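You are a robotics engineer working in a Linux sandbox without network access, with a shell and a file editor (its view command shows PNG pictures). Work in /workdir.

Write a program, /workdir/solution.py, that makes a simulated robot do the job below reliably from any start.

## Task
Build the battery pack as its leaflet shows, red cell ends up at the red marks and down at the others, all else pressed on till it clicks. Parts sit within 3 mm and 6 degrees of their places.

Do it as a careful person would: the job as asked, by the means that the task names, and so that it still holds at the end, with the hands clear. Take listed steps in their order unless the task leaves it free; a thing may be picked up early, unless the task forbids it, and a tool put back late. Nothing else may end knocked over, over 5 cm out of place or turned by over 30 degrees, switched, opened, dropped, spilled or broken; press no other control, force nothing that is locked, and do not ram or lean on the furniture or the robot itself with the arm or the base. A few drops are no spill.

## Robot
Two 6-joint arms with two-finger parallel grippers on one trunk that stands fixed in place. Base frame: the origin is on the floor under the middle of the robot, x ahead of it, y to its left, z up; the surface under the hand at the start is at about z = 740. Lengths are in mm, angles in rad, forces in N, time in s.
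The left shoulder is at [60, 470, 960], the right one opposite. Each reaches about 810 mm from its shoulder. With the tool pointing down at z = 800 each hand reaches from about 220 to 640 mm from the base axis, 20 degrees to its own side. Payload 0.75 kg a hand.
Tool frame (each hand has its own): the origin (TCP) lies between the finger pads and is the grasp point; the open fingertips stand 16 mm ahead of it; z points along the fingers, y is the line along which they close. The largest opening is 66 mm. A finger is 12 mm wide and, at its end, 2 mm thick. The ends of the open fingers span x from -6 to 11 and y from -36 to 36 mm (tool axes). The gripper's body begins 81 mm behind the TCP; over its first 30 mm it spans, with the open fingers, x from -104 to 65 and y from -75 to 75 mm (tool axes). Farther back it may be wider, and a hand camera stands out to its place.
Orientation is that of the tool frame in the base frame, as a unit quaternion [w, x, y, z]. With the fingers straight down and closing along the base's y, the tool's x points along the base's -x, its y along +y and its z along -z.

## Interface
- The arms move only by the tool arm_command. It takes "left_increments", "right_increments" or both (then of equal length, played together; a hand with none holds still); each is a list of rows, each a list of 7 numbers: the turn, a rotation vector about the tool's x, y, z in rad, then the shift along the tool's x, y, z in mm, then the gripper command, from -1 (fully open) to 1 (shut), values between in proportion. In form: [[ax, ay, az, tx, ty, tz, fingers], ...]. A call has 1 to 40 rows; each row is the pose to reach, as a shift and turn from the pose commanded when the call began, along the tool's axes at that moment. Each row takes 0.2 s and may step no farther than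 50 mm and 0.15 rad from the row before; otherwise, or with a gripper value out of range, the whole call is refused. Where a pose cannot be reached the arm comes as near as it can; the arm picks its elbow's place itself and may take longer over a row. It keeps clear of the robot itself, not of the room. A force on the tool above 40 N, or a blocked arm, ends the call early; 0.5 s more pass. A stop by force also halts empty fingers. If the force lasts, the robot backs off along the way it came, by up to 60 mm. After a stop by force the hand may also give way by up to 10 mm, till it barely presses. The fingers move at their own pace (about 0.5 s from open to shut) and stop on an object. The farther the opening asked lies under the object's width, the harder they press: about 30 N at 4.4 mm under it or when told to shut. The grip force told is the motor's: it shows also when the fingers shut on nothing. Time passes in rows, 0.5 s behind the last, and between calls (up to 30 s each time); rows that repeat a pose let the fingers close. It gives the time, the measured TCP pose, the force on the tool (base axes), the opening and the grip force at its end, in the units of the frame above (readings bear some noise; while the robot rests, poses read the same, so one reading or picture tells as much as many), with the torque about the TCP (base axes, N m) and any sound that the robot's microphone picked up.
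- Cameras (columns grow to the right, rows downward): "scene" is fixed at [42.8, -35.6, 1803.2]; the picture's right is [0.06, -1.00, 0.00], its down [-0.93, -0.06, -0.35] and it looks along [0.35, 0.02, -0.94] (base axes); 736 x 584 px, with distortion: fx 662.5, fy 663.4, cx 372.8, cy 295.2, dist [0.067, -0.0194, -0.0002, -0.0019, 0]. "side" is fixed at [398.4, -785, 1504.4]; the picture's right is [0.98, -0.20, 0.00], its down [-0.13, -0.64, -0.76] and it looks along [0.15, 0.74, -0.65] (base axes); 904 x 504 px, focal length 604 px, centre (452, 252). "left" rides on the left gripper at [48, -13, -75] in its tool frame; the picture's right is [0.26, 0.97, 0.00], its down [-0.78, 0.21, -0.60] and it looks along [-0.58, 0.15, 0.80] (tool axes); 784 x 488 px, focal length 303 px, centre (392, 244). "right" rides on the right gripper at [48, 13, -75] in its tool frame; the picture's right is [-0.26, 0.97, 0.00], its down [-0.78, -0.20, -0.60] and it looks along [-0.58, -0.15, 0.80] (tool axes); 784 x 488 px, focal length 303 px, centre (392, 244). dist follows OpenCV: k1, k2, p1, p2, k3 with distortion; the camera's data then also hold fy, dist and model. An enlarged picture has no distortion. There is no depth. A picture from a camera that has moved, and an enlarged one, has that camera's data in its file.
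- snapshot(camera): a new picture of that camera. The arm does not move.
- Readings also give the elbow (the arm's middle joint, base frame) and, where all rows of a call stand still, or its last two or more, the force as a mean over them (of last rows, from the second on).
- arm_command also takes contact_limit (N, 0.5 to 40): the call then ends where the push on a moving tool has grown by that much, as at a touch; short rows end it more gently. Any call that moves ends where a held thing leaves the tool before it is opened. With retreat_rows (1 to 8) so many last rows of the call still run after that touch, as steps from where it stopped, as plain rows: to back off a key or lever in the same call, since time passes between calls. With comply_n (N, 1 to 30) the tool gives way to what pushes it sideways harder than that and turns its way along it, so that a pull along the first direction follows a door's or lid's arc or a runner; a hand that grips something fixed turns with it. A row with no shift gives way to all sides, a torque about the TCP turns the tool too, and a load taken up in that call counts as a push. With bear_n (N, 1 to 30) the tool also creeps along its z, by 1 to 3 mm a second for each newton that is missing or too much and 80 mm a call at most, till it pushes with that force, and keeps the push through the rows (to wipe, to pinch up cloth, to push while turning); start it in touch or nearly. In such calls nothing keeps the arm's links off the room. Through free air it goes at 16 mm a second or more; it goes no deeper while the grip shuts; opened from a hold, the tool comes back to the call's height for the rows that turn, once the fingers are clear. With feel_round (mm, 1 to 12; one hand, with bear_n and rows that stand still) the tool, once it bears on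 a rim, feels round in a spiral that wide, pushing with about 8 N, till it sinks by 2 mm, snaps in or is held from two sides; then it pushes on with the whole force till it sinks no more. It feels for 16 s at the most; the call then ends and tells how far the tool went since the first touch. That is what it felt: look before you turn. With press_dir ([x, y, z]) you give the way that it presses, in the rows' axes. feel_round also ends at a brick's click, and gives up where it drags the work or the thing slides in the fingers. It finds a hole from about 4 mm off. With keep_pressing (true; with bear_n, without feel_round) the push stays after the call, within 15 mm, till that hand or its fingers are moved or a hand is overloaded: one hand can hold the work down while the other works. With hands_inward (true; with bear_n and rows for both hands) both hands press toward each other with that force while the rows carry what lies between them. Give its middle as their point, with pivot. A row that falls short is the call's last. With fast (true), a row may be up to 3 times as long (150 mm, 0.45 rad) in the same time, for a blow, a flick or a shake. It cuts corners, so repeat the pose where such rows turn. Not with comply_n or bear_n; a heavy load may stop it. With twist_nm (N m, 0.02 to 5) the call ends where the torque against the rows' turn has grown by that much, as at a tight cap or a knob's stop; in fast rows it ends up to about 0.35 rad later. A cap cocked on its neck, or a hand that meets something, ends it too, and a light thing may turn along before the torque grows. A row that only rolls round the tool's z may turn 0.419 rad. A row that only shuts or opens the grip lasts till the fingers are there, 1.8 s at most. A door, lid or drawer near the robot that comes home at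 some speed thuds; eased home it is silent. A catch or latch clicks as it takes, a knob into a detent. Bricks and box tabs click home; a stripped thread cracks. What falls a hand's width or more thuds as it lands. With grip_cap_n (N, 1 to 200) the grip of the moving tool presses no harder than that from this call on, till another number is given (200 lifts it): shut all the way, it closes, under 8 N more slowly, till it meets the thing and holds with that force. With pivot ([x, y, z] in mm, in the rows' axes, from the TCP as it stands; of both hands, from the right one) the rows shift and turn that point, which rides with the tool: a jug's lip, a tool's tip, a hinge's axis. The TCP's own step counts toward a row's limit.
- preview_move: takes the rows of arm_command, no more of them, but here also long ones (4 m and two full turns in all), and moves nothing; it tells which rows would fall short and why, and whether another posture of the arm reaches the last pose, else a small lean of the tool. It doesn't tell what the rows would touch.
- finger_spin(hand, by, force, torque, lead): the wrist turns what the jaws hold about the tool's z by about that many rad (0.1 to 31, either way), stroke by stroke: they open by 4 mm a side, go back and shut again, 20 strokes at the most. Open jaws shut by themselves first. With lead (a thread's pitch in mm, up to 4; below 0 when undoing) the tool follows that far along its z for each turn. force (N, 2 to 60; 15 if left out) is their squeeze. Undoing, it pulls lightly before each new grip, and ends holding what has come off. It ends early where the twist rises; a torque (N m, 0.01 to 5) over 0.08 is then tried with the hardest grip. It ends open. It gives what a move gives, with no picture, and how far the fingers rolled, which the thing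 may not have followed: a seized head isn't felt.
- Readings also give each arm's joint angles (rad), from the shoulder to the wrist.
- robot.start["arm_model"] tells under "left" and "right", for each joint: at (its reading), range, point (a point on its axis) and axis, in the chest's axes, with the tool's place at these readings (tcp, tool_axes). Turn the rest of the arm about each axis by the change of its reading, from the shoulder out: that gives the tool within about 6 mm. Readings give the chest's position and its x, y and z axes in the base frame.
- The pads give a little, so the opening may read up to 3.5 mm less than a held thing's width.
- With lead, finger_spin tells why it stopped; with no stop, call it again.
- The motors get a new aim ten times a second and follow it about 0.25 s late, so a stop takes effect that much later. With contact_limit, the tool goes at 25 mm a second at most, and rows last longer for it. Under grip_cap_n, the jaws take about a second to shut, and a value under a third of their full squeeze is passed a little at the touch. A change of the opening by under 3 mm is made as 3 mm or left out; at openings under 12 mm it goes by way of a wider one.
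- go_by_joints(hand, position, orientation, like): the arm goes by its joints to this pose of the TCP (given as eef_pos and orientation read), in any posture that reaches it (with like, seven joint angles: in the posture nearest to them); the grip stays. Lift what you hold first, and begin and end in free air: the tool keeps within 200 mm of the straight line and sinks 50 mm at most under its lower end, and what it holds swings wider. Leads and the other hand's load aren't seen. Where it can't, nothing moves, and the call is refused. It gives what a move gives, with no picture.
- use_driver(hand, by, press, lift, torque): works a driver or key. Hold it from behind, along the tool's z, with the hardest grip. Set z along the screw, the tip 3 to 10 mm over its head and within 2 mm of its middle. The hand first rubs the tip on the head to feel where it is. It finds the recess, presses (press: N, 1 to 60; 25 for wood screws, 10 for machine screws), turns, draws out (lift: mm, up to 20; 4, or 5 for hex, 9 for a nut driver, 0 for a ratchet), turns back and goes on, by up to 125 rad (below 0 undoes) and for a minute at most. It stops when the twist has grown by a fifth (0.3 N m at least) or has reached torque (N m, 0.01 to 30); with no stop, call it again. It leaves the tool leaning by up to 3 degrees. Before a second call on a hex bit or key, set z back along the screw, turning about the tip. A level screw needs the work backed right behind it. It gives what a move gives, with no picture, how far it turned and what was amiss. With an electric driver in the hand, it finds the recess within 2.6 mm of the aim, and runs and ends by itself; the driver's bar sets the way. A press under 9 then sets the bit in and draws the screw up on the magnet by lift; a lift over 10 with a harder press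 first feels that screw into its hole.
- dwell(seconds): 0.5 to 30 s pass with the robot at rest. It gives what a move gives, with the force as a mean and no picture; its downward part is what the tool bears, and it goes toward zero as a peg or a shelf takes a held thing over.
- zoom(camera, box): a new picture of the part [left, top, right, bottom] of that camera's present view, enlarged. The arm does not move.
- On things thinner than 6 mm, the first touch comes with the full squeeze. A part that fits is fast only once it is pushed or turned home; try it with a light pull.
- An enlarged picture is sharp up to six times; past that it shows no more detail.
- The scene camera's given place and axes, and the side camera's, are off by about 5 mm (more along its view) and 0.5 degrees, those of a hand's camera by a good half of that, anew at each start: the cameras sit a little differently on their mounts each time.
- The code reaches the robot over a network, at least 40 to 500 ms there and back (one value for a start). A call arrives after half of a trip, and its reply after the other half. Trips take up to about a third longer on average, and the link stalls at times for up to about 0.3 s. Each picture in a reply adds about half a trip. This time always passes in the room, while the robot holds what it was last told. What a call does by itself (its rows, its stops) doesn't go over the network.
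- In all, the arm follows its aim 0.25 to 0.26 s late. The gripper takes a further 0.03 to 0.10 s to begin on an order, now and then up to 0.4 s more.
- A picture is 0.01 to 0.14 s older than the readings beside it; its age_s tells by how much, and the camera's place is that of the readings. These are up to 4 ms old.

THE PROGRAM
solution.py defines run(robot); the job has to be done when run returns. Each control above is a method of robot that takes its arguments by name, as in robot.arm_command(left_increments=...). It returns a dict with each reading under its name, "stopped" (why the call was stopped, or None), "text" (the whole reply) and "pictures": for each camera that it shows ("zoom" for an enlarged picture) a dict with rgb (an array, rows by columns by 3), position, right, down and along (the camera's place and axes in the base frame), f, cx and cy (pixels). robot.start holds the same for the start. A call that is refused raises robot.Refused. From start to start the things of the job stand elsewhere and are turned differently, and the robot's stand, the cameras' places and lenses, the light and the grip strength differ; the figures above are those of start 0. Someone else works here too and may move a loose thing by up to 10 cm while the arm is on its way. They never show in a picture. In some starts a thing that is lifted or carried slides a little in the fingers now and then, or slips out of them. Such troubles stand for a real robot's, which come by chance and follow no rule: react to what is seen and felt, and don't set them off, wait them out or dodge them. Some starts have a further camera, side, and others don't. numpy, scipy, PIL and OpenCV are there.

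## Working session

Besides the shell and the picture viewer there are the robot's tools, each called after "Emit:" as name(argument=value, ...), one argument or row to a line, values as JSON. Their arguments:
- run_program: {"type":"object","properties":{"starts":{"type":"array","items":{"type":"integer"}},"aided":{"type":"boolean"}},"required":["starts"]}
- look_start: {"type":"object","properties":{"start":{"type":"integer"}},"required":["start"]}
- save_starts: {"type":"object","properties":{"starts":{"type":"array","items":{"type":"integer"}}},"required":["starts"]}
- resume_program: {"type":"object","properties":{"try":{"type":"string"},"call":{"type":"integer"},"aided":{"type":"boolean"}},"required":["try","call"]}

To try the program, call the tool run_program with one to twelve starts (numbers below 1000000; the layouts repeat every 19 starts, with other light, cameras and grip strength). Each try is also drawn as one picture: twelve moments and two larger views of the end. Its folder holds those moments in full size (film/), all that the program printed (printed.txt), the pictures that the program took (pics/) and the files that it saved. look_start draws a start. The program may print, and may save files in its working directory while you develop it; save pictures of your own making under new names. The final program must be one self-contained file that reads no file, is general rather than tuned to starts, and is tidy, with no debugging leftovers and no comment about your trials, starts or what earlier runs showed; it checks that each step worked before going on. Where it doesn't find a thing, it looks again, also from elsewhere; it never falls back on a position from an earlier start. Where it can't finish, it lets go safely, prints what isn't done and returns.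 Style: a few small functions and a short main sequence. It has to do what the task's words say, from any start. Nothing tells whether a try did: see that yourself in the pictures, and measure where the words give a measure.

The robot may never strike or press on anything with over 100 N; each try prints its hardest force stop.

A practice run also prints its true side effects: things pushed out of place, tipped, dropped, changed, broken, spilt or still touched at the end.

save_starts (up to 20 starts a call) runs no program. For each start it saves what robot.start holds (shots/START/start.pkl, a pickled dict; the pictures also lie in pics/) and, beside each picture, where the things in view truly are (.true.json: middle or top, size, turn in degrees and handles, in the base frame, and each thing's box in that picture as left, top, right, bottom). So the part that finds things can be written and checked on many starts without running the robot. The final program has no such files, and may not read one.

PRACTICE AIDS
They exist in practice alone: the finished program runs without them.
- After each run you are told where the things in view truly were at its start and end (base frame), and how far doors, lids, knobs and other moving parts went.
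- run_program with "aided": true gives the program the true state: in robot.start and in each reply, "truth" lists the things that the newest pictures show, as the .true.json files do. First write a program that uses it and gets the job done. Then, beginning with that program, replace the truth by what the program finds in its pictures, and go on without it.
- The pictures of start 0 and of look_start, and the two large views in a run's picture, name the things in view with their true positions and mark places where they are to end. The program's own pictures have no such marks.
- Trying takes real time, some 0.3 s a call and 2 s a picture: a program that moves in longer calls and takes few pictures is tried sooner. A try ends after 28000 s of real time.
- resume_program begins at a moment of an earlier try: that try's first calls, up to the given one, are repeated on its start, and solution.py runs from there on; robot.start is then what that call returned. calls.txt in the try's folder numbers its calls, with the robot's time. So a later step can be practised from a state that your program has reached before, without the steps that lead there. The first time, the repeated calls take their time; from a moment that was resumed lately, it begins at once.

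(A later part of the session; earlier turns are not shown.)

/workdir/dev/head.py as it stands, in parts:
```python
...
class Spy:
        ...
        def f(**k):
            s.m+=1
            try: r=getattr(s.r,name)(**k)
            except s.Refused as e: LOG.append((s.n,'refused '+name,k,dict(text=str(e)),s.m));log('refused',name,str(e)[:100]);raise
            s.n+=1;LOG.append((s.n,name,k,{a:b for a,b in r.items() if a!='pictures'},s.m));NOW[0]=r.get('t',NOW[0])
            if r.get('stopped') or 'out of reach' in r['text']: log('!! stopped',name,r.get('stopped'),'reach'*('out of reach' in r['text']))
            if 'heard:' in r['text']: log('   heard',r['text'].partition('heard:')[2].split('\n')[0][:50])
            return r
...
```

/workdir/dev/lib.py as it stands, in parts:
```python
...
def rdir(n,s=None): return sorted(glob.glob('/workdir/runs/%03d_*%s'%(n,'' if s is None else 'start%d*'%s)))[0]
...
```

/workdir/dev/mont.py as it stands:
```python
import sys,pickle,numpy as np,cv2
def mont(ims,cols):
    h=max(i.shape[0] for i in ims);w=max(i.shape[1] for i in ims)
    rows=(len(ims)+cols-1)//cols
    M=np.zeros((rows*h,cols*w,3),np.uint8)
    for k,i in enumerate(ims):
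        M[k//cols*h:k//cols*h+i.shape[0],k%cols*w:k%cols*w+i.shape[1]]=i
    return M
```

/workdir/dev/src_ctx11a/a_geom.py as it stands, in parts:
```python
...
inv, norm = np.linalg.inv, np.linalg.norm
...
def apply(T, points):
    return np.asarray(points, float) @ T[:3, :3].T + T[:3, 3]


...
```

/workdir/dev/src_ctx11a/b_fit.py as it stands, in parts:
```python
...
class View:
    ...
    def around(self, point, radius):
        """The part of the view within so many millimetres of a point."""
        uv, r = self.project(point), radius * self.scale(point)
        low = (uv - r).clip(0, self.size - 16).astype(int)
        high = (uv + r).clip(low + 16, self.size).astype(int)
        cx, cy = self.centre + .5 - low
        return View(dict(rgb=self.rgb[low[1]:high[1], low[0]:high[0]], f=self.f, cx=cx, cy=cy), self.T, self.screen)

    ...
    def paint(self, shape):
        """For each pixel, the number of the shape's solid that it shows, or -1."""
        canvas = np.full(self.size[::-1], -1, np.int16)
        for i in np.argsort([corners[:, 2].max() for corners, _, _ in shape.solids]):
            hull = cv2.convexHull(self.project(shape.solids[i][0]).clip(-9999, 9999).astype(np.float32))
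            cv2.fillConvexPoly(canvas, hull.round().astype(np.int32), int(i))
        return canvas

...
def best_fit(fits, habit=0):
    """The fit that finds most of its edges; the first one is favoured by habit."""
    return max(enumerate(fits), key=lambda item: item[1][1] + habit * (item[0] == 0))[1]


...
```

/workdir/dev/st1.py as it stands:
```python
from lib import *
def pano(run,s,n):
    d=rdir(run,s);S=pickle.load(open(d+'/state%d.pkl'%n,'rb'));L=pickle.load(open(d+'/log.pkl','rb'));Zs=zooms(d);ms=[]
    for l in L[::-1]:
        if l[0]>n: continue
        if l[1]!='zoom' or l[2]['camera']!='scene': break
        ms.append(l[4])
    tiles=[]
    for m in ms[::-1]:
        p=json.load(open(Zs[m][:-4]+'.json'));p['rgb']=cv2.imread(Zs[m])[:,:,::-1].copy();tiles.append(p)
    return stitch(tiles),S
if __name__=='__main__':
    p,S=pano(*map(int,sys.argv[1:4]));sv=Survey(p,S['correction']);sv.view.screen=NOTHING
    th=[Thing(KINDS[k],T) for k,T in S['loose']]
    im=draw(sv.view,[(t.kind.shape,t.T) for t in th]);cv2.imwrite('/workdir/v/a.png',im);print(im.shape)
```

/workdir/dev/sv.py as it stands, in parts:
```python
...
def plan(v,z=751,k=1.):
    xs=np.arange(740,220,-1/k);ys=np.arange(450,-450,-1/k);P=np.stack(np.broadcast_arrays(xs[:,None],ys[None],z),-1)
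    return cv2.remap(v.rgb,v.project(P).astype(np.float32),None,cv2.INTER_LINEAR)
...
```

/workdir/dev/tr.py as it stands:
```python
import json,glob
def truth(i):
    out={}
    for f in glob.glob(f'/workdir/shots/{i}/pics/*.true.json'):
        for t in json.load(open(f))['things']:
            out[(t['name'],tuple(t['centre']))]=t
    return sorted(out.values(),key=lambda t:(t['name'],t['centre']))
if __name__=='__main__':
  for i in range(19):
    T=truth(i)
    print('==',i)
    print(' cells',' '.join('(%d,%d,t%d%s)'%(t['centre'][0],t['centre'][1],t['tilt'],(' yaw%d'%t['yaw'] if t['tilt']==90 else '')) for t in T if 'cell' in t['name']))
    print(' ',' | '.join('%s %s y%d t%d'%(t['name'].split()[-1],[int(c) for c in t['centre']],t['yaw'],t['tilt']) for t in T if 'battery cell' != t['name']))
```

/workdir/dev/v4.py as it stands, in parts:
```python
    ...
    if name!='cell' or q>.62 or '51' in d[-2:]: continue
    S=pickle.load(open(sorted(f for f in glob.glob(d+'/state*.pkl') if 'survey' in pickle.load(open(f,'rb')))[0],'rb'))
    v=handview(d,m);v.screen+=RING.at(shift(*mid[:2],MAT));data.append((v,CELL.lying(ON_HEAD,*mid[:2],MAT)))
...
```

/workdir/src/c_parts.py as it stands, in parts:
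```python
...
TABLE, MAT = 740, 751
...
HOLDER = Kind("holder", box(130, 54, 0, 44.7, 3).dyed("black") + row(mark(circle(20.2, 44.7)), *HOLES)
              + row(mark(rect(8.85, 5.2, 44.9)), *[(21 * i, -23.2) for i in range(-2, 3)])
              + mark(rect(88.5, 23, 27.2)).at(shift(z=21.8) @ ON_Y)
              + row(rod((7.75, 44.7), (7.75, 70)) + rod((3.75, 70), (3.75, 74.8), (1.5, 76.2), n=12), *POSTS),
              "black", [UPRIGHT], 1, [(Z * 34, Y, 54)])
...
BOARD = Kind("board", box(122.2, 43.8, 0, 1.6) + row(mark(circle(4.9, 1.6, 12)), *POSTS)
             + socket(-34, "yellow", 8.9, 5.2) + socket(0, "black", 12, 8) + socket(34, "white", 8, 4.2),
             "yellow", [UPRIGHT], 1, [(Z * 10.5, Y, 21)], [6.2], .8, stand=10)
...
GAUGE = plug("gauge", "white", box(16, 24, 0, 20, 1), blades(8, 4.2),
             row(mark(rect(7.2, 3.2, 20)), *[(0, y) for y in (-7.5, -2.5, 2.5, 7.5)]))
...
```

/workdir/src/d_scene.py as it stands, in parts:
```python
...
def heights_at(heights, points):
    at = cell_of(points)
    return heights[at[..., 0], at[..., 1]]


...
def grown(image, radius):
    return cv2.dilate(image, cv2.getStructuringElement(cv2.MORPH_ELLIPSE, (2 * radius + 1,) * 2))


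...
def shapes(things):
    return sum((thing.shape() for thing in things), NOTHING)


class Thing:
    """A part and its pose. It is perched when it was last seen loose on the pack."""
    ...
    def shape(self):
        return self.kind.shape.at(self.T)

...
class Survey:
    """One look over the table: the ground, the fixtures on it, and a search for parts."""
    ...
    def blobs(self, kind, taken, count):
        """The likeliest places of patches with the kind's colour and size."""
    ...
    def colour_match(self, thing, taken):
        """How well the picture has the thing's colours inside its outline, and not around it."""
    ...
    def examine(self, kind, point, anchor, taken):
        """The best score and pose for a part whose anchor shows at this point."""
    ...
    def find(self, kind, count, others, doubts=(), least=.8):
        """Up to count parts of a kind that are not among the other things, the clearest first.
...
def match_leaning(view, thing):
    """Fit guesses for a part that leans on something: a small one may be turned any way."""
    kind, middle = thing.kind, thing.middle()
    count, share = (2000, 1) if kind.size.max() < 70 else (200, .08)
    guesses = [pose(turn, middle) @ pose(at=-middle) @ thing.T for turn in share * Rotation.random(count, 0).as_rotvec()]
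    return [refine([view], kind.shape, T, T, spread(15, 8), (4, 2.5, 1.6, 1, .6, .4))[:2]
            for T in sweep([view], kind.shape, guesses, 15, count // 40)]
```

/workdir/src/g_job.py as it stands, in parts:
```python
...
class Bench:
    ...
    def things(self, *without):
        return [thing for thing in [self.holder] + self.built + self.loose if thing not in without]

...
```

```bash
cd /workdir/runs && grep -h "locate" 03[0-5]_*/dev.txt | sed -E 's/.*locate (.*) q([0-9.]+).*/\1 \2/' | awk '{k=$1; q=$NF; b=int(q*20)/20; c[k" "b]++} END{for(i in c) print i, c[i]}' | sort -k1,1 -k2,2n | awk '{if($1!=p){printf "\n%s: ",$1;p=$1} printf "%s:%s ",$2,$3}'; echo; grep -H "locate" 03[0-5]_*/dev.txt | grep -v 035_start119 | awk '{for(i=1;i<=NF;i++) if($i ~ /^q0/){q=substr($i,2)+0; if(q<0.66) print}}' | cut -c1-170
```

```text
591: 0:1 
706: 0:1 
832: 0:1 
854: 0:1 
876: 0:1 
898: 0:1 
920: 0:1 
945: 0:1 
967: 0:1 
989: 0:1 
board: 0.6:1 0.65:1 0.7:9 0.75:19 0.8:9 
button: 0.4:2 0.6:2 0.65:4 0.7:15 0.75:32 0.8:32 0.85:40 0.9:5 
cell: 0.4:1 0.45:8 0.5:13 0.55:20 0.6:35 0.65:47 0.7:106 0.75:131 0.8:127 0.85:25 0.9:1 
fuse: 0.6:1 0.65:9 0.7:3 0.75:16 0.8:10 0.85:26 0.9:23 
gauge: 0.45:2 0.5:4 0.55:6 0.6:4 0.7:8 0.75:3 0.8:13 0.85:32 0.9:19 0.95:1 
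holder: 0.65:2 0.7:13 0.75:20 0.8:10 0.85:2 0.9:1 
lid: 0.6:3 0.65:9 0.7:22 0.75:12 
terminal: 0.75:3 0.8:5 0.85:15 0.9:19 0.95:1 
030_start38/dev.txt:252 315s   locate cell q0.65 [452.  258.3 784.3] moved [ 0.7 -0.6  1.2  1.2 -0.3  0.7] [254]
030_start38/dev.txt:384 467s   locate cell q0.65 [362.6 185.7 762. ] moved [ 0.6  0.4  0.7 -0.6 -0.8  1.8] [387]
030_start38/dev.txt:441 537s   locate cell q0.55 [491.7 287.8 784.4] moved [-1.6 -1.4 -0.2  1.9 -1.1  0.8] [444]
030_start38/dev.txt:479 580s   locate cell q0.60 [350.9 221.2 779.9] moved [ 1.7  0.   3.  -0.8  0.7 -3.6] [482]
030_start38/dev.txt:523 632s   locate cell q0.51 [558.8  98.8 784.4] moved [ 0.7 -2.2 -1.2  4.   0.2  0.8] [526]
030_start38/dev.txt:612 733s   locate cell q0.59 [552.8 194.6 785.9] moved [-0.  -0.9  1.3  1.  -0.   2.3] [615]
030_start38/dev.txt:659 787s   locate cell q0.59 [551.3 289.  787.2] moved [ 0.  -0.   1.6  1.3 -1.5  3.6] [662]
030_start39/dev.txt:132 177s   locate cell q0.49 [551.3  89.7 782.8] moved [ 0.5  1.4  2.5 -3.2 -2.1 -0.8] [132]
030_start39/dev.txt:542 642s   locate cell q0.56 [352.1  54.3 787. ] moved [ 0.2 -0.1  1.3  0.7 -0.9  3.5] [545]
030_start39/dev.txt:588 693s   locate cell q0.57 [492.4 281.4 789.2] moved [-1.2  1.7  0.9 -0.6 -3.9  5.6] [591]
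030_start39/dev.txt:606 712s   locate cell q0.53 [492.2 281.4 785.8] moved [-1.5  1.4 -0.6 -0.8 -4.   2.2] [609]
030_start39/dev.txt:654 765s   locate cell q0.55 [551.3 281.2 783.1] moved [-0.4  2.3 -1.6 -2.4 -4.5 -0.5] [657]
030_start39/dev.txt:657 767s   locate cell q0.60 [551.1 281.8 784.9] moved [-0.8  0.5 -1.  -0.2  0.6  1.7] [660]
030_start39/dev.txt:690 803s   locate cell q0.53 [551.4 185.3 782.9] moved [-0.1  1.9 -0.3 -2.7 -3.5 -0.6] [693]
030_start39/dev.txt:766 887s   locate cell q0.57 [551.  281.3 788.4] moved [-0.1  1.5  3.2 -2.6 -4.2  4.8] [771]
030_start39/dev.txt:769 889s   locate cell q0.57 [550.6 281.2 789.8] moved [ 0.2  0.1 -0.8 -0.4 -0.1  1.4] [774]
030_start41/dev.txt:389 539s   locate cell q0.60 [553.9 186.7 785.5] moved [-1.4  1.6 -0.6  0.7  0.5  1.9] [391]
030_start41/dev.txt:438 607s   locate cell q0.52 [494.1 282.5 785.9] moved [ 0.4 -0.6 -3.2  2.   2.3  2.3] [442]
030_start41/dev.txt:481 670s   locate cell q0.51 [553.3 282.2 789. ] moved [ 0.2 -0.2 -2.3  1.6  1.8  5.4] [486]
030_start41/dev.txt:484 675s   locate cell q0.61 [553.8 282.6 786.2] moved [-0.5  0.4 -2.2  0.5  0.4 -2.8] [489]
030_start41/dev.txt:573 797s   locate cell q0.57 [554.   91.1 785.7] moved [-0.9  1.8  2.2  0.7  0.3  2.2] [580]
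030_start47/dev.txt:246 291s   locate cell q0.63 [496.9 135.9 783.6] moved [ 0.  -0.   5.7  0.4 -0.8  0.1] [247]
030_start47/dev.txt:441 516s   locate cell q0.54 [497.1 280.1 784.9] moved [-1.4  1.2  0.3  0.4 -1.3  1.4] [445]
030_start47/dev.txt:490 574s   locate cell q0.49 [557.4 277.6 782.7] moved [ 0.3  0.7  5.   0.3 -3.8 -0.9] [495]
030_start47/dev.txt:553 642s   locate cell q0.58 [556.8 184.2 785.1] moved [-0.6  1.4  2.3 -0.4 -0.9  1.5] [558]
030_start47/dev.txt:606 705s   locate cell q0.51 [556.3  86.7 781.8] moved [ 0.6  1.4 -5.3 -1.1 -1.9 -1.8] [613]
031_start43/dev.txt:230 280s   locate cell q0.65 [491.1 180.3 783.3] moved [ 0.2  0.5 -0.7 -2.8 -0.7 -0.3] [230]
031_start43/dev.txt:375 451s   locate cell q0.50 [491.5 227.8 784. ] moved [-2.6  1.4 -3.9 -3.5 -1.7  0.4] [379]
031_start43/dev.txt:435 515s   locate cell q0.51 [551.2 227.1 782.7] moved [-0.4  0.7 -4.8 -4.3 -1.7 -1. ] [439]
031_start43/dev.txt:480 568s   locate cell q0.57 [550.9  35.3 783.7] moved [ 0.3  0.3 -0.  -2.1 -0.1  0. ] [484]
031_start43/dev.txt:541 638s   locate cell q0.49 [551.1 131.  782. ] moved [ 0.6  0.5 -1.  -3.3 -1.  -1.6] [547]
031_start43/dev.txt:859 990s   locate gauge q0.57 [634.4 223.  757.3] moved [-3.5 37.1  1.4 -2.7 -0.6  3.3] [866]
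031_start43/dev.txt:862 1002s   locate gauge q0.63 [635.1 223.1 755.8] moved [-0.6  0.8 -0.2  0.7  0.1 -1.5] [869]
031_start51/dev.txt:94 145s   locate cell q0.63 [414.1  60.  783.5] moved [ 0.3  0.7 -0.1  0.1  0.2  0. ] [94]
031_start51/dev.txt:384 534s   locate cell q0.62 [489.2 285.9 784.2] moved [-0.9 -0.4  0.1  2.1  0.8  0.6] [388]
031_start51/dev.txt:431 601s   locate cell q0.60 [549.2 286.2 786.6] moved [-1.   0.   0.7  2.2  0.7  3. ] [436]
031_start51/dev.txt:483 670s   locate cell q0.59 [548.6 189.9 783.7] moved [-1.   0.8 -1.3  0.7  0.7  0.1] [488]
031_start51/dev.txt:532 736s   locate cell q0.59 [548.8  94.2 783.8] moved [0.3 0.5 2.2 0.2 1.2 0.2] [537]
031_start51/dev.txt:896 1243s   locate button q0.62 [273.6  18.  748.2] moved [ 1.  -0.1  3.7 -0.5  0.8 -0.3] [903]
031_start51/dev.txt:1022 1405s   locate button q0.44 [722.4 -61.6 748.5] moved [ 0.  0. -0.  0.  0.  0.] [1029]
031_start51/dev.txt:1067 1483s   locate button q0.43 [545.7 286.4 762. ] moved [-0. -0.  0.  0.  0.  0.] [1074]
031_start51/dev.txt:1112 1566s   locate button q0.64 [484.9  19.4 759.5] moved [ 10.3  15.3   8.1   0.4 -13.5   0.3] [1119]
031_start65/dev.txt:450 604s   locate cell q0.47 [559.9 328.1 780.6] moved [ 0.6  0.6 -5.7 -7.2 -7.3 -3. ] [451]
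031_start65/dev.txt:453 607s   locate cell q0.40 [559.9 328.1 780.6] moved [-0. -0. -0.  0.  0.  0.] [454]
031_start65/dev.txt:475 642s   locate cell q0.48 [500.5 329.7 782.5] moved [ 0.9  0.7  2.2 -5.3 -6.7 -1. ] [476]
031_start65/dev.txt:478 645s   locate cell q0.46 [500.  330.  782.2] moved [ 0.3  1.4 -3.2 -0.5  0.2 -0.3] [479]
031_start65/dev.txt:526 710s   locate cell q0.50 [561.5 328.6 791.3] moved [-3.   1.5  7.3 -5.7 -6.7  7.7] [527]
031_start65/dev.txt:530 723s   locate cell q0.45 [558.9 233.2 783.5] moved [-1.4  0.9 -1.2 -5.9 -4.  -0.1] [531]
031_start65/dev.txt:533 726s   locate cell q0.50 [559.8 232.8 786.3] moved [-1.3  0.4  0.1  0.9 -0.4  2.8] [534]
031_start65/dev.txt:582 793s   locate cell q0.45 [562.5 139.  783.6] moved [ 0.  0. -0.  0.  0.  0.] [583]
031_start65/dev.txt:604 829s   locate cell q0.60 [560.9 137.9 782.8] moved [-0.4 -1.6 -1.7 -1.7 -1.1 -0.8] [605]
031_start65/dev.txt:656 898s   locate cell q0.52 [559.8 328.7 783.3] moved [-2.1  1.6 -2.8 -7.4 -6.6 -0.3] [657]
031_start65/dev.txt:659 901s   locate cell q0.54 [560.5 329.4 784.7] moved [-0.5  0.5  0.6  0.7  0.7  1.4] [660]
031_start65/dev.txt:765 1047s   locate fuse q0.64 [ 293.5 -103.1  747.1] moved [ 0.1 -1.6  0.1  4.4 -0.3  2. ] [766]
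031_start65/dev.txt:1031 1402s   locate lid q0.61 [339.1   2.8 781.7] moved [ 2.1 -0.3  0.4  1.8 -0.4 -1.2] [1032]
032_start58/dev.txt:245 379s   locate cell q0.65 [453.9  16.8 782.6] moved [-0.2 -0.1  2.3 -0.4 -0.5 -0.9] [245]
032_start58/dev.txt:295 454s   locate cell q0.64 [447.1 174.1 782.9] moved [ 0.1 -0.1 -1.2  0.1 -0.5 -0.6] [298]
032_start58/dev.txt:605 922s   locate cell q0.63 [491.8 283.2 781.3] moved [ 2.8 -2.2 -0.5 -0.2  0.  -2.2] [611]
032_start59/dev.txt:991 1503s   locate lid q0.62 [ 348.8 -335.8  781.4] moved [ 1.2  0.5 -0.1 -0.9  1.4  3.4] [1002]
032_start61/dev.txt:315 461s   locate cell q0.59 [458.8 207.1 783.2] moved [ 0.3 -0.2 -3.2  0.5 -1.7 -0.3] [320]
032_start61/dev.txt:362 530s   locate cell q0.65 [396.7 110.4 783. ] moved [-0.3 -0.4  0.2  1.  -1.6 -0.5] [368]
032_start61/dev.txt:415 604s   locate cell q0.58 [519.7 191.  783.9] moved [ 1.  -0.9 -1.8  0.3 -1.1  0.4] [423]
032_start61/dev.txt:625 897s   locate cell q0.63 [362.1  54.6 782.9] moved [-0.4 -0.4  2.3  1.  -0.9 -0.7] [636]
032_start61/dev.txt:994 1435s   locate fuse q0.65 [679.1 -33.  745.2] moved [ 1.1 -1.2 -0.2 -1.3  0.   0.1] [1010]
032_start68/dev.txt:623 778s   locate cell q0.62 [495.2 282.6 783.2] moved [ 0.  -0.1 -0.2  2.6  2.4 -0.3] [624]
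033_start60/dev.txt:102 128s   locate cell q0.64 [494.4 140.  783.9] moved [-0.2 -1.5 -0.7  1.2 -0.5  0.4] [102]
033_start60/dev.txt:154 186s   locate cell q0.63 [457.1 266.3 783.7] moved [ 0.1  0.3  0.8  0.1 -1.3  0.2] [154]
033_start60/dev.txt:214 252s   locate cell q0.64 [452.1 218.8 785.5] moved [ 0.3  0.5 -0.6  0.2 -0.6  2. ] [214]
033_start60/dev.txt:537 612s   locate cell q0.65 [553.8  92.3 785. ] moved [ 0.3 -0.1 -0.4 -0.  -0.1  1.5] [538]
033_start60/dev.txt:914 1050s   locate gauge q0.61 [627.  148.1 756.1] moved [-3.9 25.8 -2.8 -1.4 -1.4  8.2] [915]
033_start71/dev.txt:250 385s   locate cell q0.58 [439.6 133.4 782.7] moved [ 0.3 -0.4  1.7 -1.3  3.5 -0.8] [250]
033_start71/dev.txt:298 449s   locate cell q0.62 [474.7 225.7 784.7] moved [ 0.1 -0.5  4.7 -1.8  4.9  1.1] [298]
033_start71/dev.txt:403 590s   locate cell q0.62 [606.3 216.6 783.5] moved [ 0.1 -0.4  3.5  0.7  6.  -0. ] [403]
033_start71/dev.txt:698 986s   locate cell q0.62 [559.2 282.1 785.8] moved [ 1.1  0.8 -0.8 -0.3  1.1  0.4] [699]
033_start71/dev.txt:744 1051s   locate cell q0.65 [559.6 184.4 785.3] moved [-1.8 -0.3  4.7 -0.7  3.3  1.8] [745]
033_start71/dev.txt:1080 1541s   locate lid q0.62 [ 330.2 -160.6  781.5] moved [ 0.  -1.6  0.3 -1.2  1.8  2.8] [1083]
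033_start72/dev.txt:259 324s   locate cell q0.65 [427.3 222.5 783. ] moved [ 0.2 -0.   0.2 -0.9 -2.3 -0.5] [259]
033_start80/dev.txt:386 497s   locate cell q0.55 [458.7 208.  782.8] moved [ 0.7 -0.2  2.4  0.7 -1.3 -0.7] [386]
033_start82/dev.txt:701 827s   locate cell q0.64 [497.9 292.8 783. ] moved [-1.2 -0.7 -1.  -3.9 -5.3 -0.4] [704]
033_start99/dev.txt:429 501s   locate cell q0.64 [457.7 206.9 783.8] moved [ 0.2  0.  -1.1  0.7  0.9  0.3] [429]
033_start99/dev.txt:570 657s   locate cell q0.65 [494.9 282.  781.4] moved [ 1.4 -1.9  6.1  1.   1.3 -2.1] [572]
034_start101/dev.txt:302 426s   locate cell q0.62 [467.2  99.9 782.9] moved [ 0.3  0.1  3.2 -0.6 -0.4 -0.6] [304]
034_start73/dev.txt:145 178s   locate cell q0.64 [496.9 183.4 783.8] moved [ 3.4 -3.  -0.2  1.7  1.7  1. ] [145]
034_start83/dev.txt:294 335s   locate cell q0.62 [452.1 172.5 784. ] moved [-0.   0.2  2.7 -0.3 -2.   0.4] [294]
034_start83/dev.txt:435 495s   locate cell q0.62 [490.9 234.6 784.4] moved [-3.   7.5 -0.1 -5.1 -4.5  0.9] [438]
034_start83/dev.txt:438 508s   locate cell q0.62 [492.2 235.8 786.1] moved [ 1.7 -2.8  0.4  1.3  1.2  1.7] [441]
034_start83/dev.txt:512 599s   locate cell q0.57 [552.4 235.3 785.9] moved [ 3.4 -1.3  0.3  0.7  2.3  1.7] [515]
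034_start83/dev.txt:568 669s   locate cell q0.64 [554.7 138.4 784.8] moved [-4.   2.3 -7.5 -2.7 -4.2  1.3] [571]
034_start83/dev.txt:571 683s   locate cell q0.63 [554.6 140.4 785.1] moved [ 3.4 -0.2  0.7 -0.1  2.1  0.2] [574]
034_start91/dev.txt:87 120s   locate cell q0.64 [519.  191.7 783.6] moved [ 1.1 -1.   1.3  1.  -0.7  0. ] [87]
035_start114/dev.txt:222 271s   locate cell q0.64 [451.5 258.6 784.4] moved [ 0.4 -0.5  1.4  1.2 -0.6  0.8] [222]
035_start114/dev.txt:276 330s   locate cell q0.59 [573.6 247.5 784.5] moved [ 0.4 -0.  -0.1  0.6 -0.7  0.9] [276]
035_start117/dev.txt:667 737s   locate board q0.64 [ 462.9 -218.6  769. ] moved [-0.9  1.8 -0.2  0.9  0.6 -1. ] [673]
035_start117/dev.txt:885 988s   locate gauge q0.61 [624.9 147.2 756.2] moved [ 2.8 23.9 13.2 -0.9 -7.2  8.3] [893]
035_start117/dev.txt:1134 1280s   locate lid q0.65 [ 531.5 -250.2  782.2] moved [ 0.4 -2.1 -0.1  0.9  1.3 -0.3] [1143]
035_start117/dev.txt:1360 1568s   locate button q0.65 [374.9  56.5 756.1] moved [-1.5 -0.5 -0.1  0.1 -0.3 -1.9] [1371]
035_start118/dev.txt:398 567s   locate cell q0.64 [394.5 111.5 782.1] moved [-0.  -0.3 -0.7  0.6 -0.3 -1.4] [398]
035_start125/dev.txt:627 978s   locate cell q0.61 [495.7 282.8 782.8] moved [ 0.2 -0.2 -0.2  3.5  3.9 -0.7] [629]
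035_start125/dev.txt:630 982s   locate cell q0.58 [495.3 283.1 783.4] moved [ 0.1  0.2 -0.  -0.4  0.2  0.6] [632]
035_start125/dev.txt:681 1063s   locate cell q0.65 [555.7 282.6 782.9] moved [-0.4  0.3 -0.1  3.6  3.4 -0.6] [684]
035_start128/dev.txt:624 808s   locate cell q0.61 [498.9 280.5 784.3] moved [-1.4  0.1 -0.1  1.1 -2.4  0.7] [630]
```

```bash
cd /workdir/dev && ls ../runs | tail -70 | tr '\n' ' '; cat lib.py | head -60; cat head.py | head -120
```

```text
019_start1 020_start1 021_start4 022_start45 022_start46 022_start50 022_start56 023_start1 024_start45 025_start46 026_start31 026_start32 026_start35 026_start37 027_start31 027_start32 027_start35 027_start37 028_start32 028_start35 028_start50 028_start56 029_start32 029_start35 029_start50 029_start56 030_start38 030_start39 030_start41 030_start47 031_start43 031_start51 031_start57 031_start65 032_start58 032_start59 032_start61 032_start63 032_start66 032_start68 032_start70 032_start76 033_start60 033_start67 033_start71 033_start72 033_start80 033_start82 033_start89 033_start99 034_start101 034_start42 034_start69 034_start73 034_start74 034_start75 034_start83 034_start91 035_start114 035_start115 035_start116 035_start117 035_start118 035_start119 035_start122 035_start123 035_start124 035_start125 035_start127 035_start128 import sys,glob,json,pickle,time
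sys.path.insert(0,'/workdir/dev')
from mont import mont
for _f in sorted(glob.glob('/workdir/src/*.py')): exec(compile(open(_f).read(),_f,'exec'))
np.set_printoptions(suppress=True,linewidth=200,precision=2)
def rundir(n): return sorted(glob.glob('/workdir/runs/%03d_*'%n))[0]
def pic(run,n):
    f=glob.glob(rundir(run)+'/pics/%03d_*.png'%n)[0];p=json.load(open(f[:-4]+'.json'));p['rgb']=cv2.imread(f)[:,:,::-1].copy();return p
def draw(view,items,gamma=.7,text='',sc=1,crop=None):
    im=(255*(view.rgb[:,:,::-1]/255)**gamma).astype(np.uint8).copy()
    if sc!=1: im=cv2.resize(im,None,fx=sc,fy=sc,interpolation=cv2.INTER_CUBIC if sc>1 else cv2.INTER_AREA)
    for k,(shape,T) in enumerate(items):
        _,uv,n,l=view.edges(shape,T);t=n@[[0,-1],[1,0]]*l[:,None]*.25
        for a,b in zip(uv-t,uv+t): cv2.line(im,tuple((((a+.5)*sc-.5)*16).astype(int)),tuple((((b+.5)*sc-.5)*16).astype(int)),[(255,0,255),(0,255,0),(255,255,0),(0,0,255)][k%4],1,cv2.LINE_AA,4)
    if crop is not None:
        u,v=(view.project(crop[0])*sc).astype(int);r=crop[1];im=np.pad(im,((r,r),(r,r),(0,0)));u=np.clip(u,0,im.shape[1]-2*r);v=np.clip(v,0,im.shape[0]-2*r);im=im[v:v+2*r,u:u+2*r].copy()
    cv2.putText(im,text,(5,18),0,.55,(0,0,255),2)
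    return im
def show(ims,cols,name='a'): cv2.imwrite('/workdir/v/%s.png'%name,mont(ims,cols))
def fmt(T): v=twist(T);return '%s %s'%((v[:3]/DEG).round(1),v[3:].round(1))
def rdir(n,s=None): return sorted(glob.glob('/workdir/runs/%03d_*%s'%(n,'' if s is None else 'start%d*'%s)))[0]
def rpic(d,n):
    f=glob.glob(d+'/pics/%03d_*.png'%n)[0];p=json.load(open(f[:-4]+'.json'));p['rgb']=cv2.imread(f)[:,:,::-1].copy();return p
KINDS={k.name:k for k in(HOLDER,LID,BOARD,CELL,BLOCK,FUSE,GAUGE,BUTTON)}
import types
def runviews(d,state):
    """calibrated hand views of a run: {picture number: View}"""
    L=pickle.load(open(d+'/log.pkl','rb'));S=pickle.load(open(state,'rb'));st=pickle.load(open('/workdir/shots/0/start.pkl','rb'));arms={}
    link=Link(types.SimpleNamespace(start=st))
    for h,a in zip(('left','right'),S['arms']):
        arm=Arm(link,h);arm.__dict__.update(a);arms[h]=arm
    out={};files=sorted(glob.glob(d+'/pics/*_zoom.png'),key=lambda f:int(f.split('/')[-1].split('_')[0]))[-sum(l[1]=='zoom' for l in L):];files=dict(zip([l[4] for l in L if l[1]=='zoom'],files))
    for n,name,k,r,m in L:
        if 'left_width' in r: link.reply=r
        if name=='zoom' and k['camera'] in arms:
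            a=arms[k['camera']];p=rpic(d,int(files[m].split('/')[-1].split('_')[0]));v=View(p,a.camera(p,a.joints()),fingers(a.width()).at(a.tool()));v.fingers=v.screen;v.gripper=GRIPPER.at(a.tool());v.tool=v.T@inv(a.mount@untwist(a.errors[6:]));v.hand=a.hand;v.m=m;out[m]=v
    return out
def zooms(d):
    L=pickle.load(open(d+'/log.pkl','rb'));files=sorted(glob.glob(d+'/pics/*_zoom.png'),key=lambda f:int(f.split('/')[-1].split('_')[0]));ms=[l[4] for l in L if l[1]=='zoom'];return dict(zip(ms[::-1],files[::-1]))


# ================= dev
import pickle, time
LOG=[];NOW=[0];real_run=run
class Spy:
    def __init__(s,r,n=0): s.r=r;s.start=r.start;s.Refused=r.Refused;s.n=n;s.m=0
    def __getattr__(s,name):
        def f(**k):
            s.m+=1
            try: r=getattr(s.r,name)(**k)
            except s.Refused as e: LOG.append((s.n,'refused '+name,k,dict(text=str(e)),s.m));log('refused',name,str(e)[:100]);raise
            s.n+=1;LOG.append((s.n,name,k,{a:b for a,b in r.items() if a!='pictures'},s.m));NOW[0]=r.get('t',NOW[0])
            if r.get('stopped') or 'out of reach' in r['text']: log('!! stopped',name,r.get('stopped'),'reach'*('out of reach' in r['text']))
            if 'heard:' in r['text']: log('   heard',r['text'].partition('heard:')[2].split('\n')[0][:50])
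            return r
        return f
np.set_printoptions(suppress=True,linewidth=200,precision=1)
def fmt(T): v=twist(T);return '%s %s'%((v[:3]/DEG).round(1),v[3:].round(1))
def desc(T): return 'lean%.0f head%.0f cam%s tiltY%.0f'%(np.degrees(np.arccos(-T[2,2])),np.degrees(np.arctan2(T[1,2],T[0,2])),'up' if T[2,0]>.2 else 'dn' if T[2,0]<-.2 else 'side',np.degrees(np.arcsin(T[2,1])))
KINDS={k.name:k for k in(HOLDER,LID,BOARD,CELL,BLOCK,FUSE,GAUGE,BUTTON)}
def save(job,plan=None):
    pk=lambda ts:[(t.kind.name,t.T) for t in ts]
    d=dict(n=job.robot.n,arms=[{k:v for k,v in a.__dict__.items() if k in('errors','opening','aim','mount')} for a in job.arms],holder=job.holder.T,built=pk(job.built),loose=pk(job.loose),
       correction=job.correction,site=job.site)
    if plan: d['plan']=dict(plan.__dict__,arm=job.arms.index(plan.arm),thing=job.things().index(plan.thing))
    else: d['survey']={k:getattr(job.survey,k) for k in('ground','fixed','table')}
    pickle.dump(d,open('state%d.pkl'%d['n'],'wb'))
def load(robot,path):
    import types
    d=pickle.load(open(path,'rb'));robot.n=d['n'];job=Job.__new__(Job);job.robot=robot;job.arms=[];job.failed=[];job.doubts=[];job.stands=NOTHING
    st=pickle.load(open('/workdir/shots/0/start.pkl','rb'))
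    job.link=Link(types.SimpleNamespace(start=st));job.link.robot=robot
    for h,a in zip(('left','right'),d['arms']):
        arm=Arm(job.link,h);arm.__dict__.update(a);job.arms.append(arm)
    r=robot.start if 'left_width' in robot.start else robot.r.dwell(seconds=.5)
    if r is not robot.start: robot.n+=1
    job.link.reply=r
    up=lambda ts:[Thing(KINDS[n],T) for n,T in ts]
    job.holder=Thing(HOLDER,d['holder']);job.built=up(d['built']);job.loose=up(d['loose']);job.correction=d['correction'];job.site=d.get('site',d['holder']);job.survey=types.SimpleNamespace(**d['survey'])
    return job
def dev_main(robot): real_run(robot)
def run(robot):
    robot=Spy(robot)
    try: dev_main(robot)
    except Exception:
        import traceback;t=traceback.format_exc();log(t);print(t.strip().split('\n')[-1][:150])
    finally: pickle.dump(LOG,open('log.pkl','wb'))
def overlay(view,items,text=''):
    im=(255*(view.rgb[:,:,::-1]/255)**.7).astype(np.uint8).copy();keep=view.screen
    for k,(shape,T,screen) in enumerate(items):
        view.screen=keep if screen is None else screen
        _,uv,n,l=view.edges(shape,T);t=n@[[0,-1],[1,0]]*l[:,None]*.2
        for a,b in zip(uv-t,uv+t): cv2.line(im,tuple((a*16).astype(int)),tuple((b*16).astype(int)),[(255,0,255),(0,255,0),(255,255,0)][k%3],1,cv2.LINE_AA,4)
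    view.screen=keep;cv2.putText(im,'%d %s'%(view.m,text),(5,18),0,.6,(0,0,255),2);cv2.imwrite('o%03d.jpg'%view.m,im)
def log(*a):
    with open('dev.txt','a') as f: f.write(' '.join(map(str,(LOG[-1][0] if LOG else '','%ds'%NOW[0],*a)))+'\n')
def wrap(cls,name,after,before=None):
    f=getattr(cls,name)
    def g(*a,**k):
        n0=len(LOG);b=before(*a,**k) if before else None
        try: r=f(*a,**k)
        except Setback as e: log(name,'SETBACK',e);raise
        after(r,b if before else len(LOG)-n0,*a,**k);return r
    setattr(cls,name,g)
def _take(p,n,job,*a): log('TAKEN',p.thing.kind.name,p.arm.hand,'final' if p.final else 'relay','%.1f'%p.score,'w',p.width,p.arm.width(),desc(p.start@p.grip),p.start[:3,3].round(),'->',desc(p.end@p.grip),p.end[:3,3].round(),'tip',apply(p.grip,TIP));save(job,p)
wrap(Job,'take',_take)
def _look(r,n,arm,*a): r.m=LOG[-1][4]
wrap(Arm,'look',_look)
wrap(Arm,'sink',lambda r,n,arm,miss,point,drop,rough:open('sink.txt','a').write('%s %s %s drop %.1f %s F %s %s\n'%(LOG[-1][0],miss[:3]/DEG,miss[3:],drop,'R'*bool(rough),arm.read('ft_force'),arm.link.reply.get('heard',''))))
wrap(Arm,'lower',lambda r,n,arm,T,point=TIP,*a,**k:log('   lower',n,arm.miss(T,point)[:3]/DEG,arm.miss(T,point)[3:],arm.read('ft_force')))
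def _press(r,n,arm,T,point,pace):
    ls=[l[3] for l in LOG[len(LOG)-n:] if 't' in l[3]];p=np.array(ls[-1][arm.hand+'_eef_pos'])
    log('   press',n,'F',max(l[arm.hand+'_ft_force'][2] for l in ls),'miss',arm.miss(T,point)[:3]/DEG,arm.miss(T,point)[3:])
    open('sink.txt','a').write('%s press '%LOG[-1][0]+' '.join('%s%.0f'%(np.array(l[arm.hand+'_eef_pos'])-p,l[arm.hand+'_ft_force'][2]) for l in ls)+'\n')
wrap(Arm,'press',_press)
def _locate(r,T,job,thing,view): log('  locate',thing.kind.name,'q%.2f'%r,thing.middle(),'moved',between(T,thing.T,thing.kind.middle)*[57,57,57,1,1,1],[view.m]);overlay(view,[(thing.kind.shape,thing.T,None)],'locate')
wrap(Job,'locate',_locate,lambda job,thing,view:thing.T)
def _sight(r,b,job,views,thing,*a):
    base=job.base(thing.kind)
    log('  sight q%.2f'%r,'part',between(b[0],thing.T,thing.kind.middle)*[57,57,57,1,1,1],'pack',between(b[1],job.holder.T,HOLDER.middle)*[57,57,57,1,1,1],[v.m for v in views])
    pickle.dump(dict(views=[(v.m,T) for v,T in zip(views,b[2])],hands=[(a.tool(),a.width()) for a in job.arms],holder=b[1],kind=thing.kind.name,T=b[0],args=a,n=len(job.built),back=[v.back for v in views],after=(thing.T,job.holder.T,[v.T for v in views])),open('sight%d.pkl'%views[0].m,'wb'))
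    for v in views: overlay(v,[(thing.kind.shape,v.back@thing.T,v.screen+base.shape()),(base.kind.shape,base.T,v.screen+thing.shape())],'sight')
wrap(Job,'sight',_sight,lambda job,views,thing,*a:(thing.T,job.holder.T,[v.T for v in views]))
wrap(Job,'inspect',lambda r,n,job,arm,thing,seat,*a:log('  inspect',fmt(inv(job.holder.T@seat)@thing.T)))
wrap(Job,'push_home',lambda r,n,job,thing:log('  PUSHED',r.hand,desc(r.tool())))
wrap(Job,'confirm',lambda r,n,job,arm,thing,*a:log('BUILT',len(job.built),thing.kind.name))
wrap(Job,'lay_down',lambda r,n,job,p:log('LAID',p.thing.kind.name,p.thing.middle()))
def _stock(r,n,job): log('STOCK holder',fmt(job.holder.T),*['%s%s'%(t.kind.name[:2],t.middle().round().astype(int)) for t in job.loose]);save(job)
wrap(Job,'take_stock',_stock)
_cal=calibrate
def calibrate(arms,holder,heights):
    try: _cal(arms,holder,heights)
    except Setback as e: log('calibrate SETBACK',e);raise
    log('CALIBRATED',*[a.errors*np.r_[[57.3]*9,1,1,1] for a in arms],fmt(holder.T))
wrap(Job,'search_by_hand',lambda r,n,job:log('SEARCHED',[job.missing(k) for k in PARTS]),lambda job:log('SEARCH',[job.missing(k) for k in PARTS]))
wrap(Job,'find_plugs',lambda r,T,job,view,lid:log('  plugs',(job.holder.T-T)[:2,3],'lid',fmt(inv(job.holder.T@STEPS[-3][1])@lid.T)),lambda job,view,lid:job.holder.T)
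for _n in('insert','fit','put_away','clear_the_back','get_ready'): wrap(Job,_n,lambda *a,**k:0)
```

```bash
cd /workdir/dev && cat > t4.py <<'E'
from sv import *
from tr import truth
from st1 import pano
def check(name,p,lay,kinds):
    S=Survey(p,np.eye(4));things=[]
    for kind in (HOLDER,): things+=S.find(kind,1,things)
    T=truth(lay);b=[t for t in T if 'board' in t['name']][0]['centre'];d=things[0].T[:3,3]-(514,b[1]+190,751)
    line=name+' L%d'%lay
    for kind in kinds:
        there=shapes(things);S.view.screen=there;taken=grown(S.view.paint(there),3)>=0
        pts,anchor=S.blobs(kind,taken,8);out=[]
        for pt in pts:
            s,G=S.examine(kind,np.array(pt),anchor,taken);c=S.colour_match(Thing(kind,G),taken);q=s*s/4/max(c,1e-6)
            real=any(norm(apply(G,kind.middle)-d-t['centre'])<20 for t in T if kind.name in t['name'])
            out.append((s,real,c,q,apply(G,kind.middle)))
        out.sort(key=lambda r:-r[0])
        line+=' '+' '.join('%s%.2f(c%.2f q%.2f)%s'%('*' if r else '',s,c,q,'' if r else m[:2].round()) for s,r,c,q,m in out[:3] if s>.6 or r)
    print(line,flush=True)
for a in sys.argv[1:]:
    run,s=map(int,a.split(':'));n=min(int(f.split('state')[1][:-4]) for f in glob.glob(rdir(run,s)+'/state*.pkl'));check(a,pano(run,s,n)[0],s%19,[GAUGE])
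E
L=$(ls ../runs | grep -E '^03[1-5]' | sed -E 's/0([0-9]+)_start([0-9]+).*/\1:\2/'); A=$(echo "$L" | awk 'NR%2'); B=$(echo "$L" | awk 'NR%2==0'); (OMP_NUM_THREADS=1 timeout 550 python t4.py $A > /tmp/a.txt 2>&1 &); OMP_NUM_THREADS=1 timeout 550 python t4.py $B > /tmp/b.txt 2>&1; sleep 5; cat /tmp/a.txt /tmp/b.txt | sort -k2,2V
```

```text
                                  ~~~^^^^^^^^^^^^^^^^^^^^^^^^^^^^^^^^^^^^^^^^^^^^^^^^^^^^^^^^^^^^^^^^^^^^^^^^^^^^^
31:57 L0 *1.26(c0.64 q0.62) 1.14(c0.67 q0.48)[ 449. -264.] 0.85(c0.49 q0.36)[676. -24.]
32:58 L1 *1.54(c0.75 q0.79) 1.09(c0.64 q0.46)[ 472. -264.] 0.90(c0.48 q0.42)[ 727. -119.]
32:59 L2 *1.55(c0.77 q0.78) 1.07(c0.72 q0.40)[ 467. -270.] 1.04(c0.44 q0.61)[309. 194.]
32:61 L4 *1.77(c0.86 q0.91) 1.34(c0.82 q0.55)[ 467. -263.] 0.90(c0.49 q0.42)[311. 203.]
31:43 L5 *1.09(c0.61 q0.49) 1.04(c0.67 q0.40)[ 468. -309.] 0.99(c0.42 q0.58)[311. 160.]
31:65 L8 *1.49(c0.71 q0.78) 1.20(c0.71 q0.51)[ 473. -203.] 0.93(c0.42 q0.52)[315. 266.]
31:51 L13 *1.55(c0.71 q0.84) 0.81(c0.39 q0.43)[317. 212.] 0.74(c0.31 q0.45)[319. 256.]
    run,s=map(int,a.split(':'));n=min(int(f.split('state')[1][:-4]) for f in glob.glob(rdir(run,s)+'/state*.pkl'));check(a,pano(run,s,n)[0],s%19,[GAUGE])
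ValueError: min() iterable argument is empty
  File "/workdir/dev/t4.py", line 20, in <module>
Traceback (most recent call last):
```

```bash
cd /workdir/dev && sed -i 's/^    run,s=map(int,a.split(.:.));n=min/    run,s=map(int,a.split(":"))\n    if not glob.glob(rdir(run,s)+"\/state*.pkl"): continue\n    n=min/; s/for kind in (HOLDER,): things/for kind in (HOLDER,BOARD): things/' t4.py
L=$(ls ../runs | grep -E '^03[2-5]' | sed -E 's/0([0-9]+)_start([0-9]+).*/\1:\2/'); A=$(echo "$L" | awk 'NR%2'); B=$(echo "$L" | awk 'NR%2==0'); (OMP_NUM_THREADS=1 timeout 550 python t4.py $A > /tmp/a.txt 2>&1 &); OMP_NUM_THREADS=1 timeout 550 python t4.py $B > /tmp/b.txt 2>&1; sleep 15; cat /tmp/a.txt /tmp/b.txt | sort -k2,2V
```

```text
32:76 L0 *1.31(c0.62 q0.69) 0.84(c0.36 q0.49)[314. 219.] 0.74(c0.29 q0.48)[313. 312.]
35:114 L0 *1.50(c0.71 q0.79) 0.80(c0.41 q0.39)[312. 205.] 0.71(c0.47 q0.27)[696. -20.]
32:58 L1 *1.54(c0.75 q0.79) 0.90(c0.48 q0.42)[ 727. -119.] 0.86(c0.37 q0.50)[312. 200.]
35:115 L1 *1.56(c0.77 q0.79) 0.83(c0.48 q0.37)[ 726. -100.] 0.81(c0.34 q0.48)[316. 316.]
32:59 L2 *1.55(c0.77 q0.78) 1.04(c0.44 q0.61)[309. 194.] 0.89(c0.35 q0.56)[308. 238.]
35:116 L2 *1.56(c0.76 q0.80) 0.91(c0.49 q0.43)[317. 188.] 0.72(c0.33 q0.39)[315. 266.]
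33:60 L3 *1.16(c0.62 q0.55) 0.77(c0.36 q0.41)[320. 205.] 0.72(c0.30 q0.44)[319. 298.]
35:117 L3 *1.03(c0.67 q0.40) 0.95(c0.46 q0.49)[314. 202.] 0.84(c0.48 q0.36)[ 730. -240.]
32:61 L4 *1.77(c0.86 q0.91) 0.90(c0.49 q0.42)[311. 203.] 0.82(c0.40 q0.42)[311. 295.]
33:80 L4 *1.77(c0.86 q0.91) 0.93(c0.39 q0.55)[311. 196.] 0.74(c0.28 q0.48)[311. 241.]
33:99 L4 *1.61(c0.81 q0.80) 0.84(c0.42 q0.42)[316. 287.] 0.83(c0.37 q0.46)[319. 197.]
34:42 L4 *1.59(c0.79 q0.80) 0.90(c0.49 q0.41)[312. 208.] 0.82(c0.39 q0.43)[311. 300.]
35:118 L4 *1.71(c0.83 q0.89) 0.92(c0.51 q0.42)[321. 201.] 0.88(c0.44 q0.44)[321. 292.]
35:119 L5 0.91(c0.38 q0.54)[324. 147.] *0.85(c0.49 q0.37) 0.81(c0.51 q0.32)[ 702. -490.]
33:82 L6 *1.59(c0.78 q0.81) 0.88(c0.49 q0.40)[683. -96.] 0.82(c0.33 q0.51)[318. 239.]
34:101 L6 *1.57(c0.76 q0.81) 0.77(c0.32 q0.45)[289. 295.] 0.70(c0.23 q0.54)[289. 239.]
34:83 L7 *1.47(c0.66 q0.82) 0.98(c0.45 q0.54)[318. 163.] 0.88(c0.36 q0.54)[319. 254.]
35:122 L8 *1.52(c0.70 q0.83) 0.93(c0.44 q0.49)[315. 242.] 0.80(c0.31 q0.51)[316. 333.]
32:66 L9 *1.46(c0.72 q0.74) 0.96(c0.50 q0.46)[317. 206.] 0.84(c0.41 q0.43)[318. 298.]
35:123 L9 *1.43(c0.65 q0.78) 0.92(c0.40 q0.53)[316. 206.] 0.82(c0.30 q0.57)[317. 281.]
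33:67 L10 *1.72(c0.83 q0.89) 0.83(c0.39 q0.44)[316. 202.] 0.68(c0.25 q0.46)[320. 266.]
35:124 L10 *1.40(c0.66 q0.74) 0.85(c0.37 q0.49)[298. 207.] 0.79(c0.46 q0.33)[ 727. -196.]
32:68 L11 *1.38(c0.68 q0.70) 1.01(c0.46 q0.55)[310. 207.] 0.83(c0.33 q0.52)[309. 241.]
35:125 L11 *1.43(c0.67 q0.76) 0.83(c0.35 q0.49)[310. 209.] 0.75(c0.37 q0.38)[660. -95.]
34:69 L12 *1.39(c0.59 q0.82) 0.97(c0.43 q0.54)[313. 206.] 0.84(c0.32 q0.54)[313. 251.]
33:89 L13 *1.44(c0.70 q0.75) 0.73(c0.37 q0.36)[557.  97.] 0.71(c0.36 q0.35)[321. 212.]
35:127 L13 *1.63(c0.82 q0.81) 0.95(c0.44 q0.51)[314. 222.] 0.80(c0.48 q0.33)[690. -78.]
33:71 L14 *1.42(c0.67 q0.76) 0.98(c0.46 q0.53)[302. 201.] 0.92(c0.39 q0.55)[302. 290.]
35:128 L14 *1.37(c0.63 q0.74) 0.97(c0.41 q0.57)[314. 207.] 0.90(c0.46 q0.44)[ 729. -456.]
33:72 L15 *1.39(c0.60 q0.80) 0.96(c0.43 q0.53)[310. 211.] 0.84(c0.30 q0.59)[310. 248.]
34:91 L15 *1.54(c0.74 q0.80) 0.69(c0.33 q0.37)[305. 209.]
34:73 L16 *1.76(c0.86 q0.89) 0.93(c0.45 q0.49)[307. 210.] 0.77(c0.30 q0.50)[306. 276.]
34:74 L17 *1.44(c0.67 q0.77) 0.97(c0.46 q0.51)[306. 199.] 0.88(c0.34 q0.57)[307. 289.]
34:75 L18 *1.32(c0.61 q0.72) 0.99(c0.45 q0.55)[321. 204.] 0.92(c0.35 q0.60)[322. 295.]
```

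```bash
cd /workdir/dev && cat > t5.py <<'E'
from sv import *
from tr import truth
from st1 import pano
def blobscore(S,kind,taken,pt):
    patch = np.vstack([corners for corners, _, colour in kind.shape.solids if colour == kind.colour])
    size = np.sort(np.ptp(patch, axis=0));height = MAT + size[1] / 2
    tint = np.float32(S.odds[kind.colour])
    odds = -grown(-grown(S.plan(tint * ~taken, height) * S.table, 1), 1)
    inner, outer = (cv2.blur(odds, (int(n) // 2 | 1,) * 2) for n in (.8 * size[1], 1.5 * size[2] + 10))
    return heights_at(inner-outer,pt)
def check(name,p,lay,kinds):
    S=Survey(p,np.eye(4));things=[]
    for kind in (HOLDER,BOARD): things+=S.find(kind,1,things)
    T=truth(lay);b=[t for t in T if 'board' in t['name']][0]['centre'];d=things[0].T[:3,3]-(514,b[1]+190,751)
    line=name+' L%d'%lay
    for kind in kinds:
        there=shapes(things);S.view.screen=there;taken=grown(S.view.paint(there),3)>=0
        pts,anchor=S.blobs(kind,taken,8);out=[]
        for pt in pts:
            s,G=S.examine(kind,np.array(pt),anchor,taken)
            if s<.75: continue
            real=any(norm(apply(G,kind.middle)-d-t['centre'])<20 for t in T if kind.name in t['name'])
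            t=time.time();view=S.view.around(pt,norm(kind.size)+15);L,q=best_fit(match_leaning(view,Thing(kind,G))) if s<1.2 else (G,0);sl=2*np.sqrt(max(q-.07,0)*S.colour_match(Thing(kind,L),taken))
            out.append((s,real,blobscore(S,kind,taken,pt),sl,apply(G,kind.middle),time.time()-t))
        out.sort(key=lambda r:-r[0])
        line+=' '+' '.join('%s%.2f(b%.2f l%.2f)%s'%('*' if r else '',s,c,q,'' if r else m[:2].round()) for s,r,c,q,m,t in out[:4])+' %.0fs'%max(o[5] for o in out)
    print(line,flush=True)
for a in sys.argv[1:]:
    run,s=map(int,a.split(":"))
    n=min(int(f.split('state')[1][:-4]) for f in glob.glob(rdir(run,s)+'/state*.pkl'));check(a,pano(run,s,n)[0],s%19,[GAUGE])
E
(OMP_NUM_THREADS=1 timeout 550 python t5.py 35:119 33:60 32:59 34:75 35:128 32:58 34:69 > /tmp/a.txt 2>&1 &); OMP_NUM_THREADS=1 timeout 550 python t5.py 35:117 31:43 30:41 32:68 33:71 34:83 33:72 > /tmp/b.txt 2>&1; sleep 15; cat /tmp/a.txt /tmp/b.txt | sort -k2,2V
```

```text
32:58 L1 *1.54(b0.70 l0.00) 0.90(b0.34 l0.00)[ 727. -119.] 0.86(b0.62 l0.61)[312. 200.] 0.76(b0.53 l0.53)[310. 291.] 4s
32:59 L2 *1.55(b0.70 l0.00) 1.04(b0.67 l0.98)[309. 194.] 0.89(b0.57 l0.49)[308. 238.] 0.86(b0.53 l0.56)[309. 270.] 4s
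30:41 L3 0.96(b0.61 l0.64)[309. 206.] *0.96(b0.58 l1.24) 0.90(b0.38 l0.78)[670. -63.] 0.82(b0.52 l0.81)[309. 243.] 4s
33:60 L3 *1.16(b0.61 l1.37) 0.77(b0.63 l0.93)[320. 205.] 4s
35:117 L3 *1.03(b0.62 l1.42) 0.95(b0.61 l0.74)[314. 202.] 0.84(b0.30 l0.00)[ 730. -240.] 0.83(b0.46 l0.86)[312. 294.] 4s
31:43 L5 *1.09(b0.74 l1.26) 0.99(b0.67 l0.93)[311. 160.] 0.88(b0.59 l0.46)[311. 236.] 0.87(b0.32 l0.76)[725. -82.] 4s
35:119 L5 0.91(b0.58 l0.69)[324. 147.] *0.85(b0.69 l1.25) 0.81(b0.37 l0.00)[ 702. -490.] 0.77(b0.49 l0.70)[324. 188.] 4s
34:83 L7 *1.47(b0.69 l0.00) 0.98(b0.65 l0.91)[318. 163.] 0.88(b0.59 l0.51)[319. 254.] 0.85(b0.56 l0.51)[319. 240.] 4s
32:68 L11 *1.38(b0.69 l0.00) 1.01(b0.69 l0.63)[310. 207.] 0.83(b0.58 l0.80)[309. 241.] 0.83(b0.51 l0.69)[310. 294.] 4s
34:69 L12 *1.39(b0.65 l0.00) 0.97(b0.65 l0.69)[313. 206.] 0.84(b0.56 l0.76)[313. 251.] 0.79(b0.49 l0.94)[313. 295.] 4s
33:71 L14 *1.42(b0.69 l0.00) 0.98(b0.68 l0.99)[302. 201.] 0.92(b0.58 l0.69)[302. 290.] 0.83(b0.58 l0.70)[303. 274.] 4s
35:128 L14 *1.37(b0.69 l0.00) 0.97(b0.59 l0.75)[314. 207.] 0.90(b0.27 l0.80)[ 729. -456.] 0.84(b0.53 l0.76)[315. 246.] 4s
33:72 L15 *1.39(b0.70 l0.00) 0.96(b0.66 l0.89)[310. 211.] 0.84(b0.57 l0.81)[310. 248.] 0.83(b0.33 l0.88)[ 661. -108.] 4s
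34:75 L18 *1.32(b0.70 l0.00) 0.99(b0.68 l0.61)[321. 204.] 0.92(b0.59 l0.69)[322. 295.] 0.81(b0.58 l0.81)[322. 250.] 4s
```

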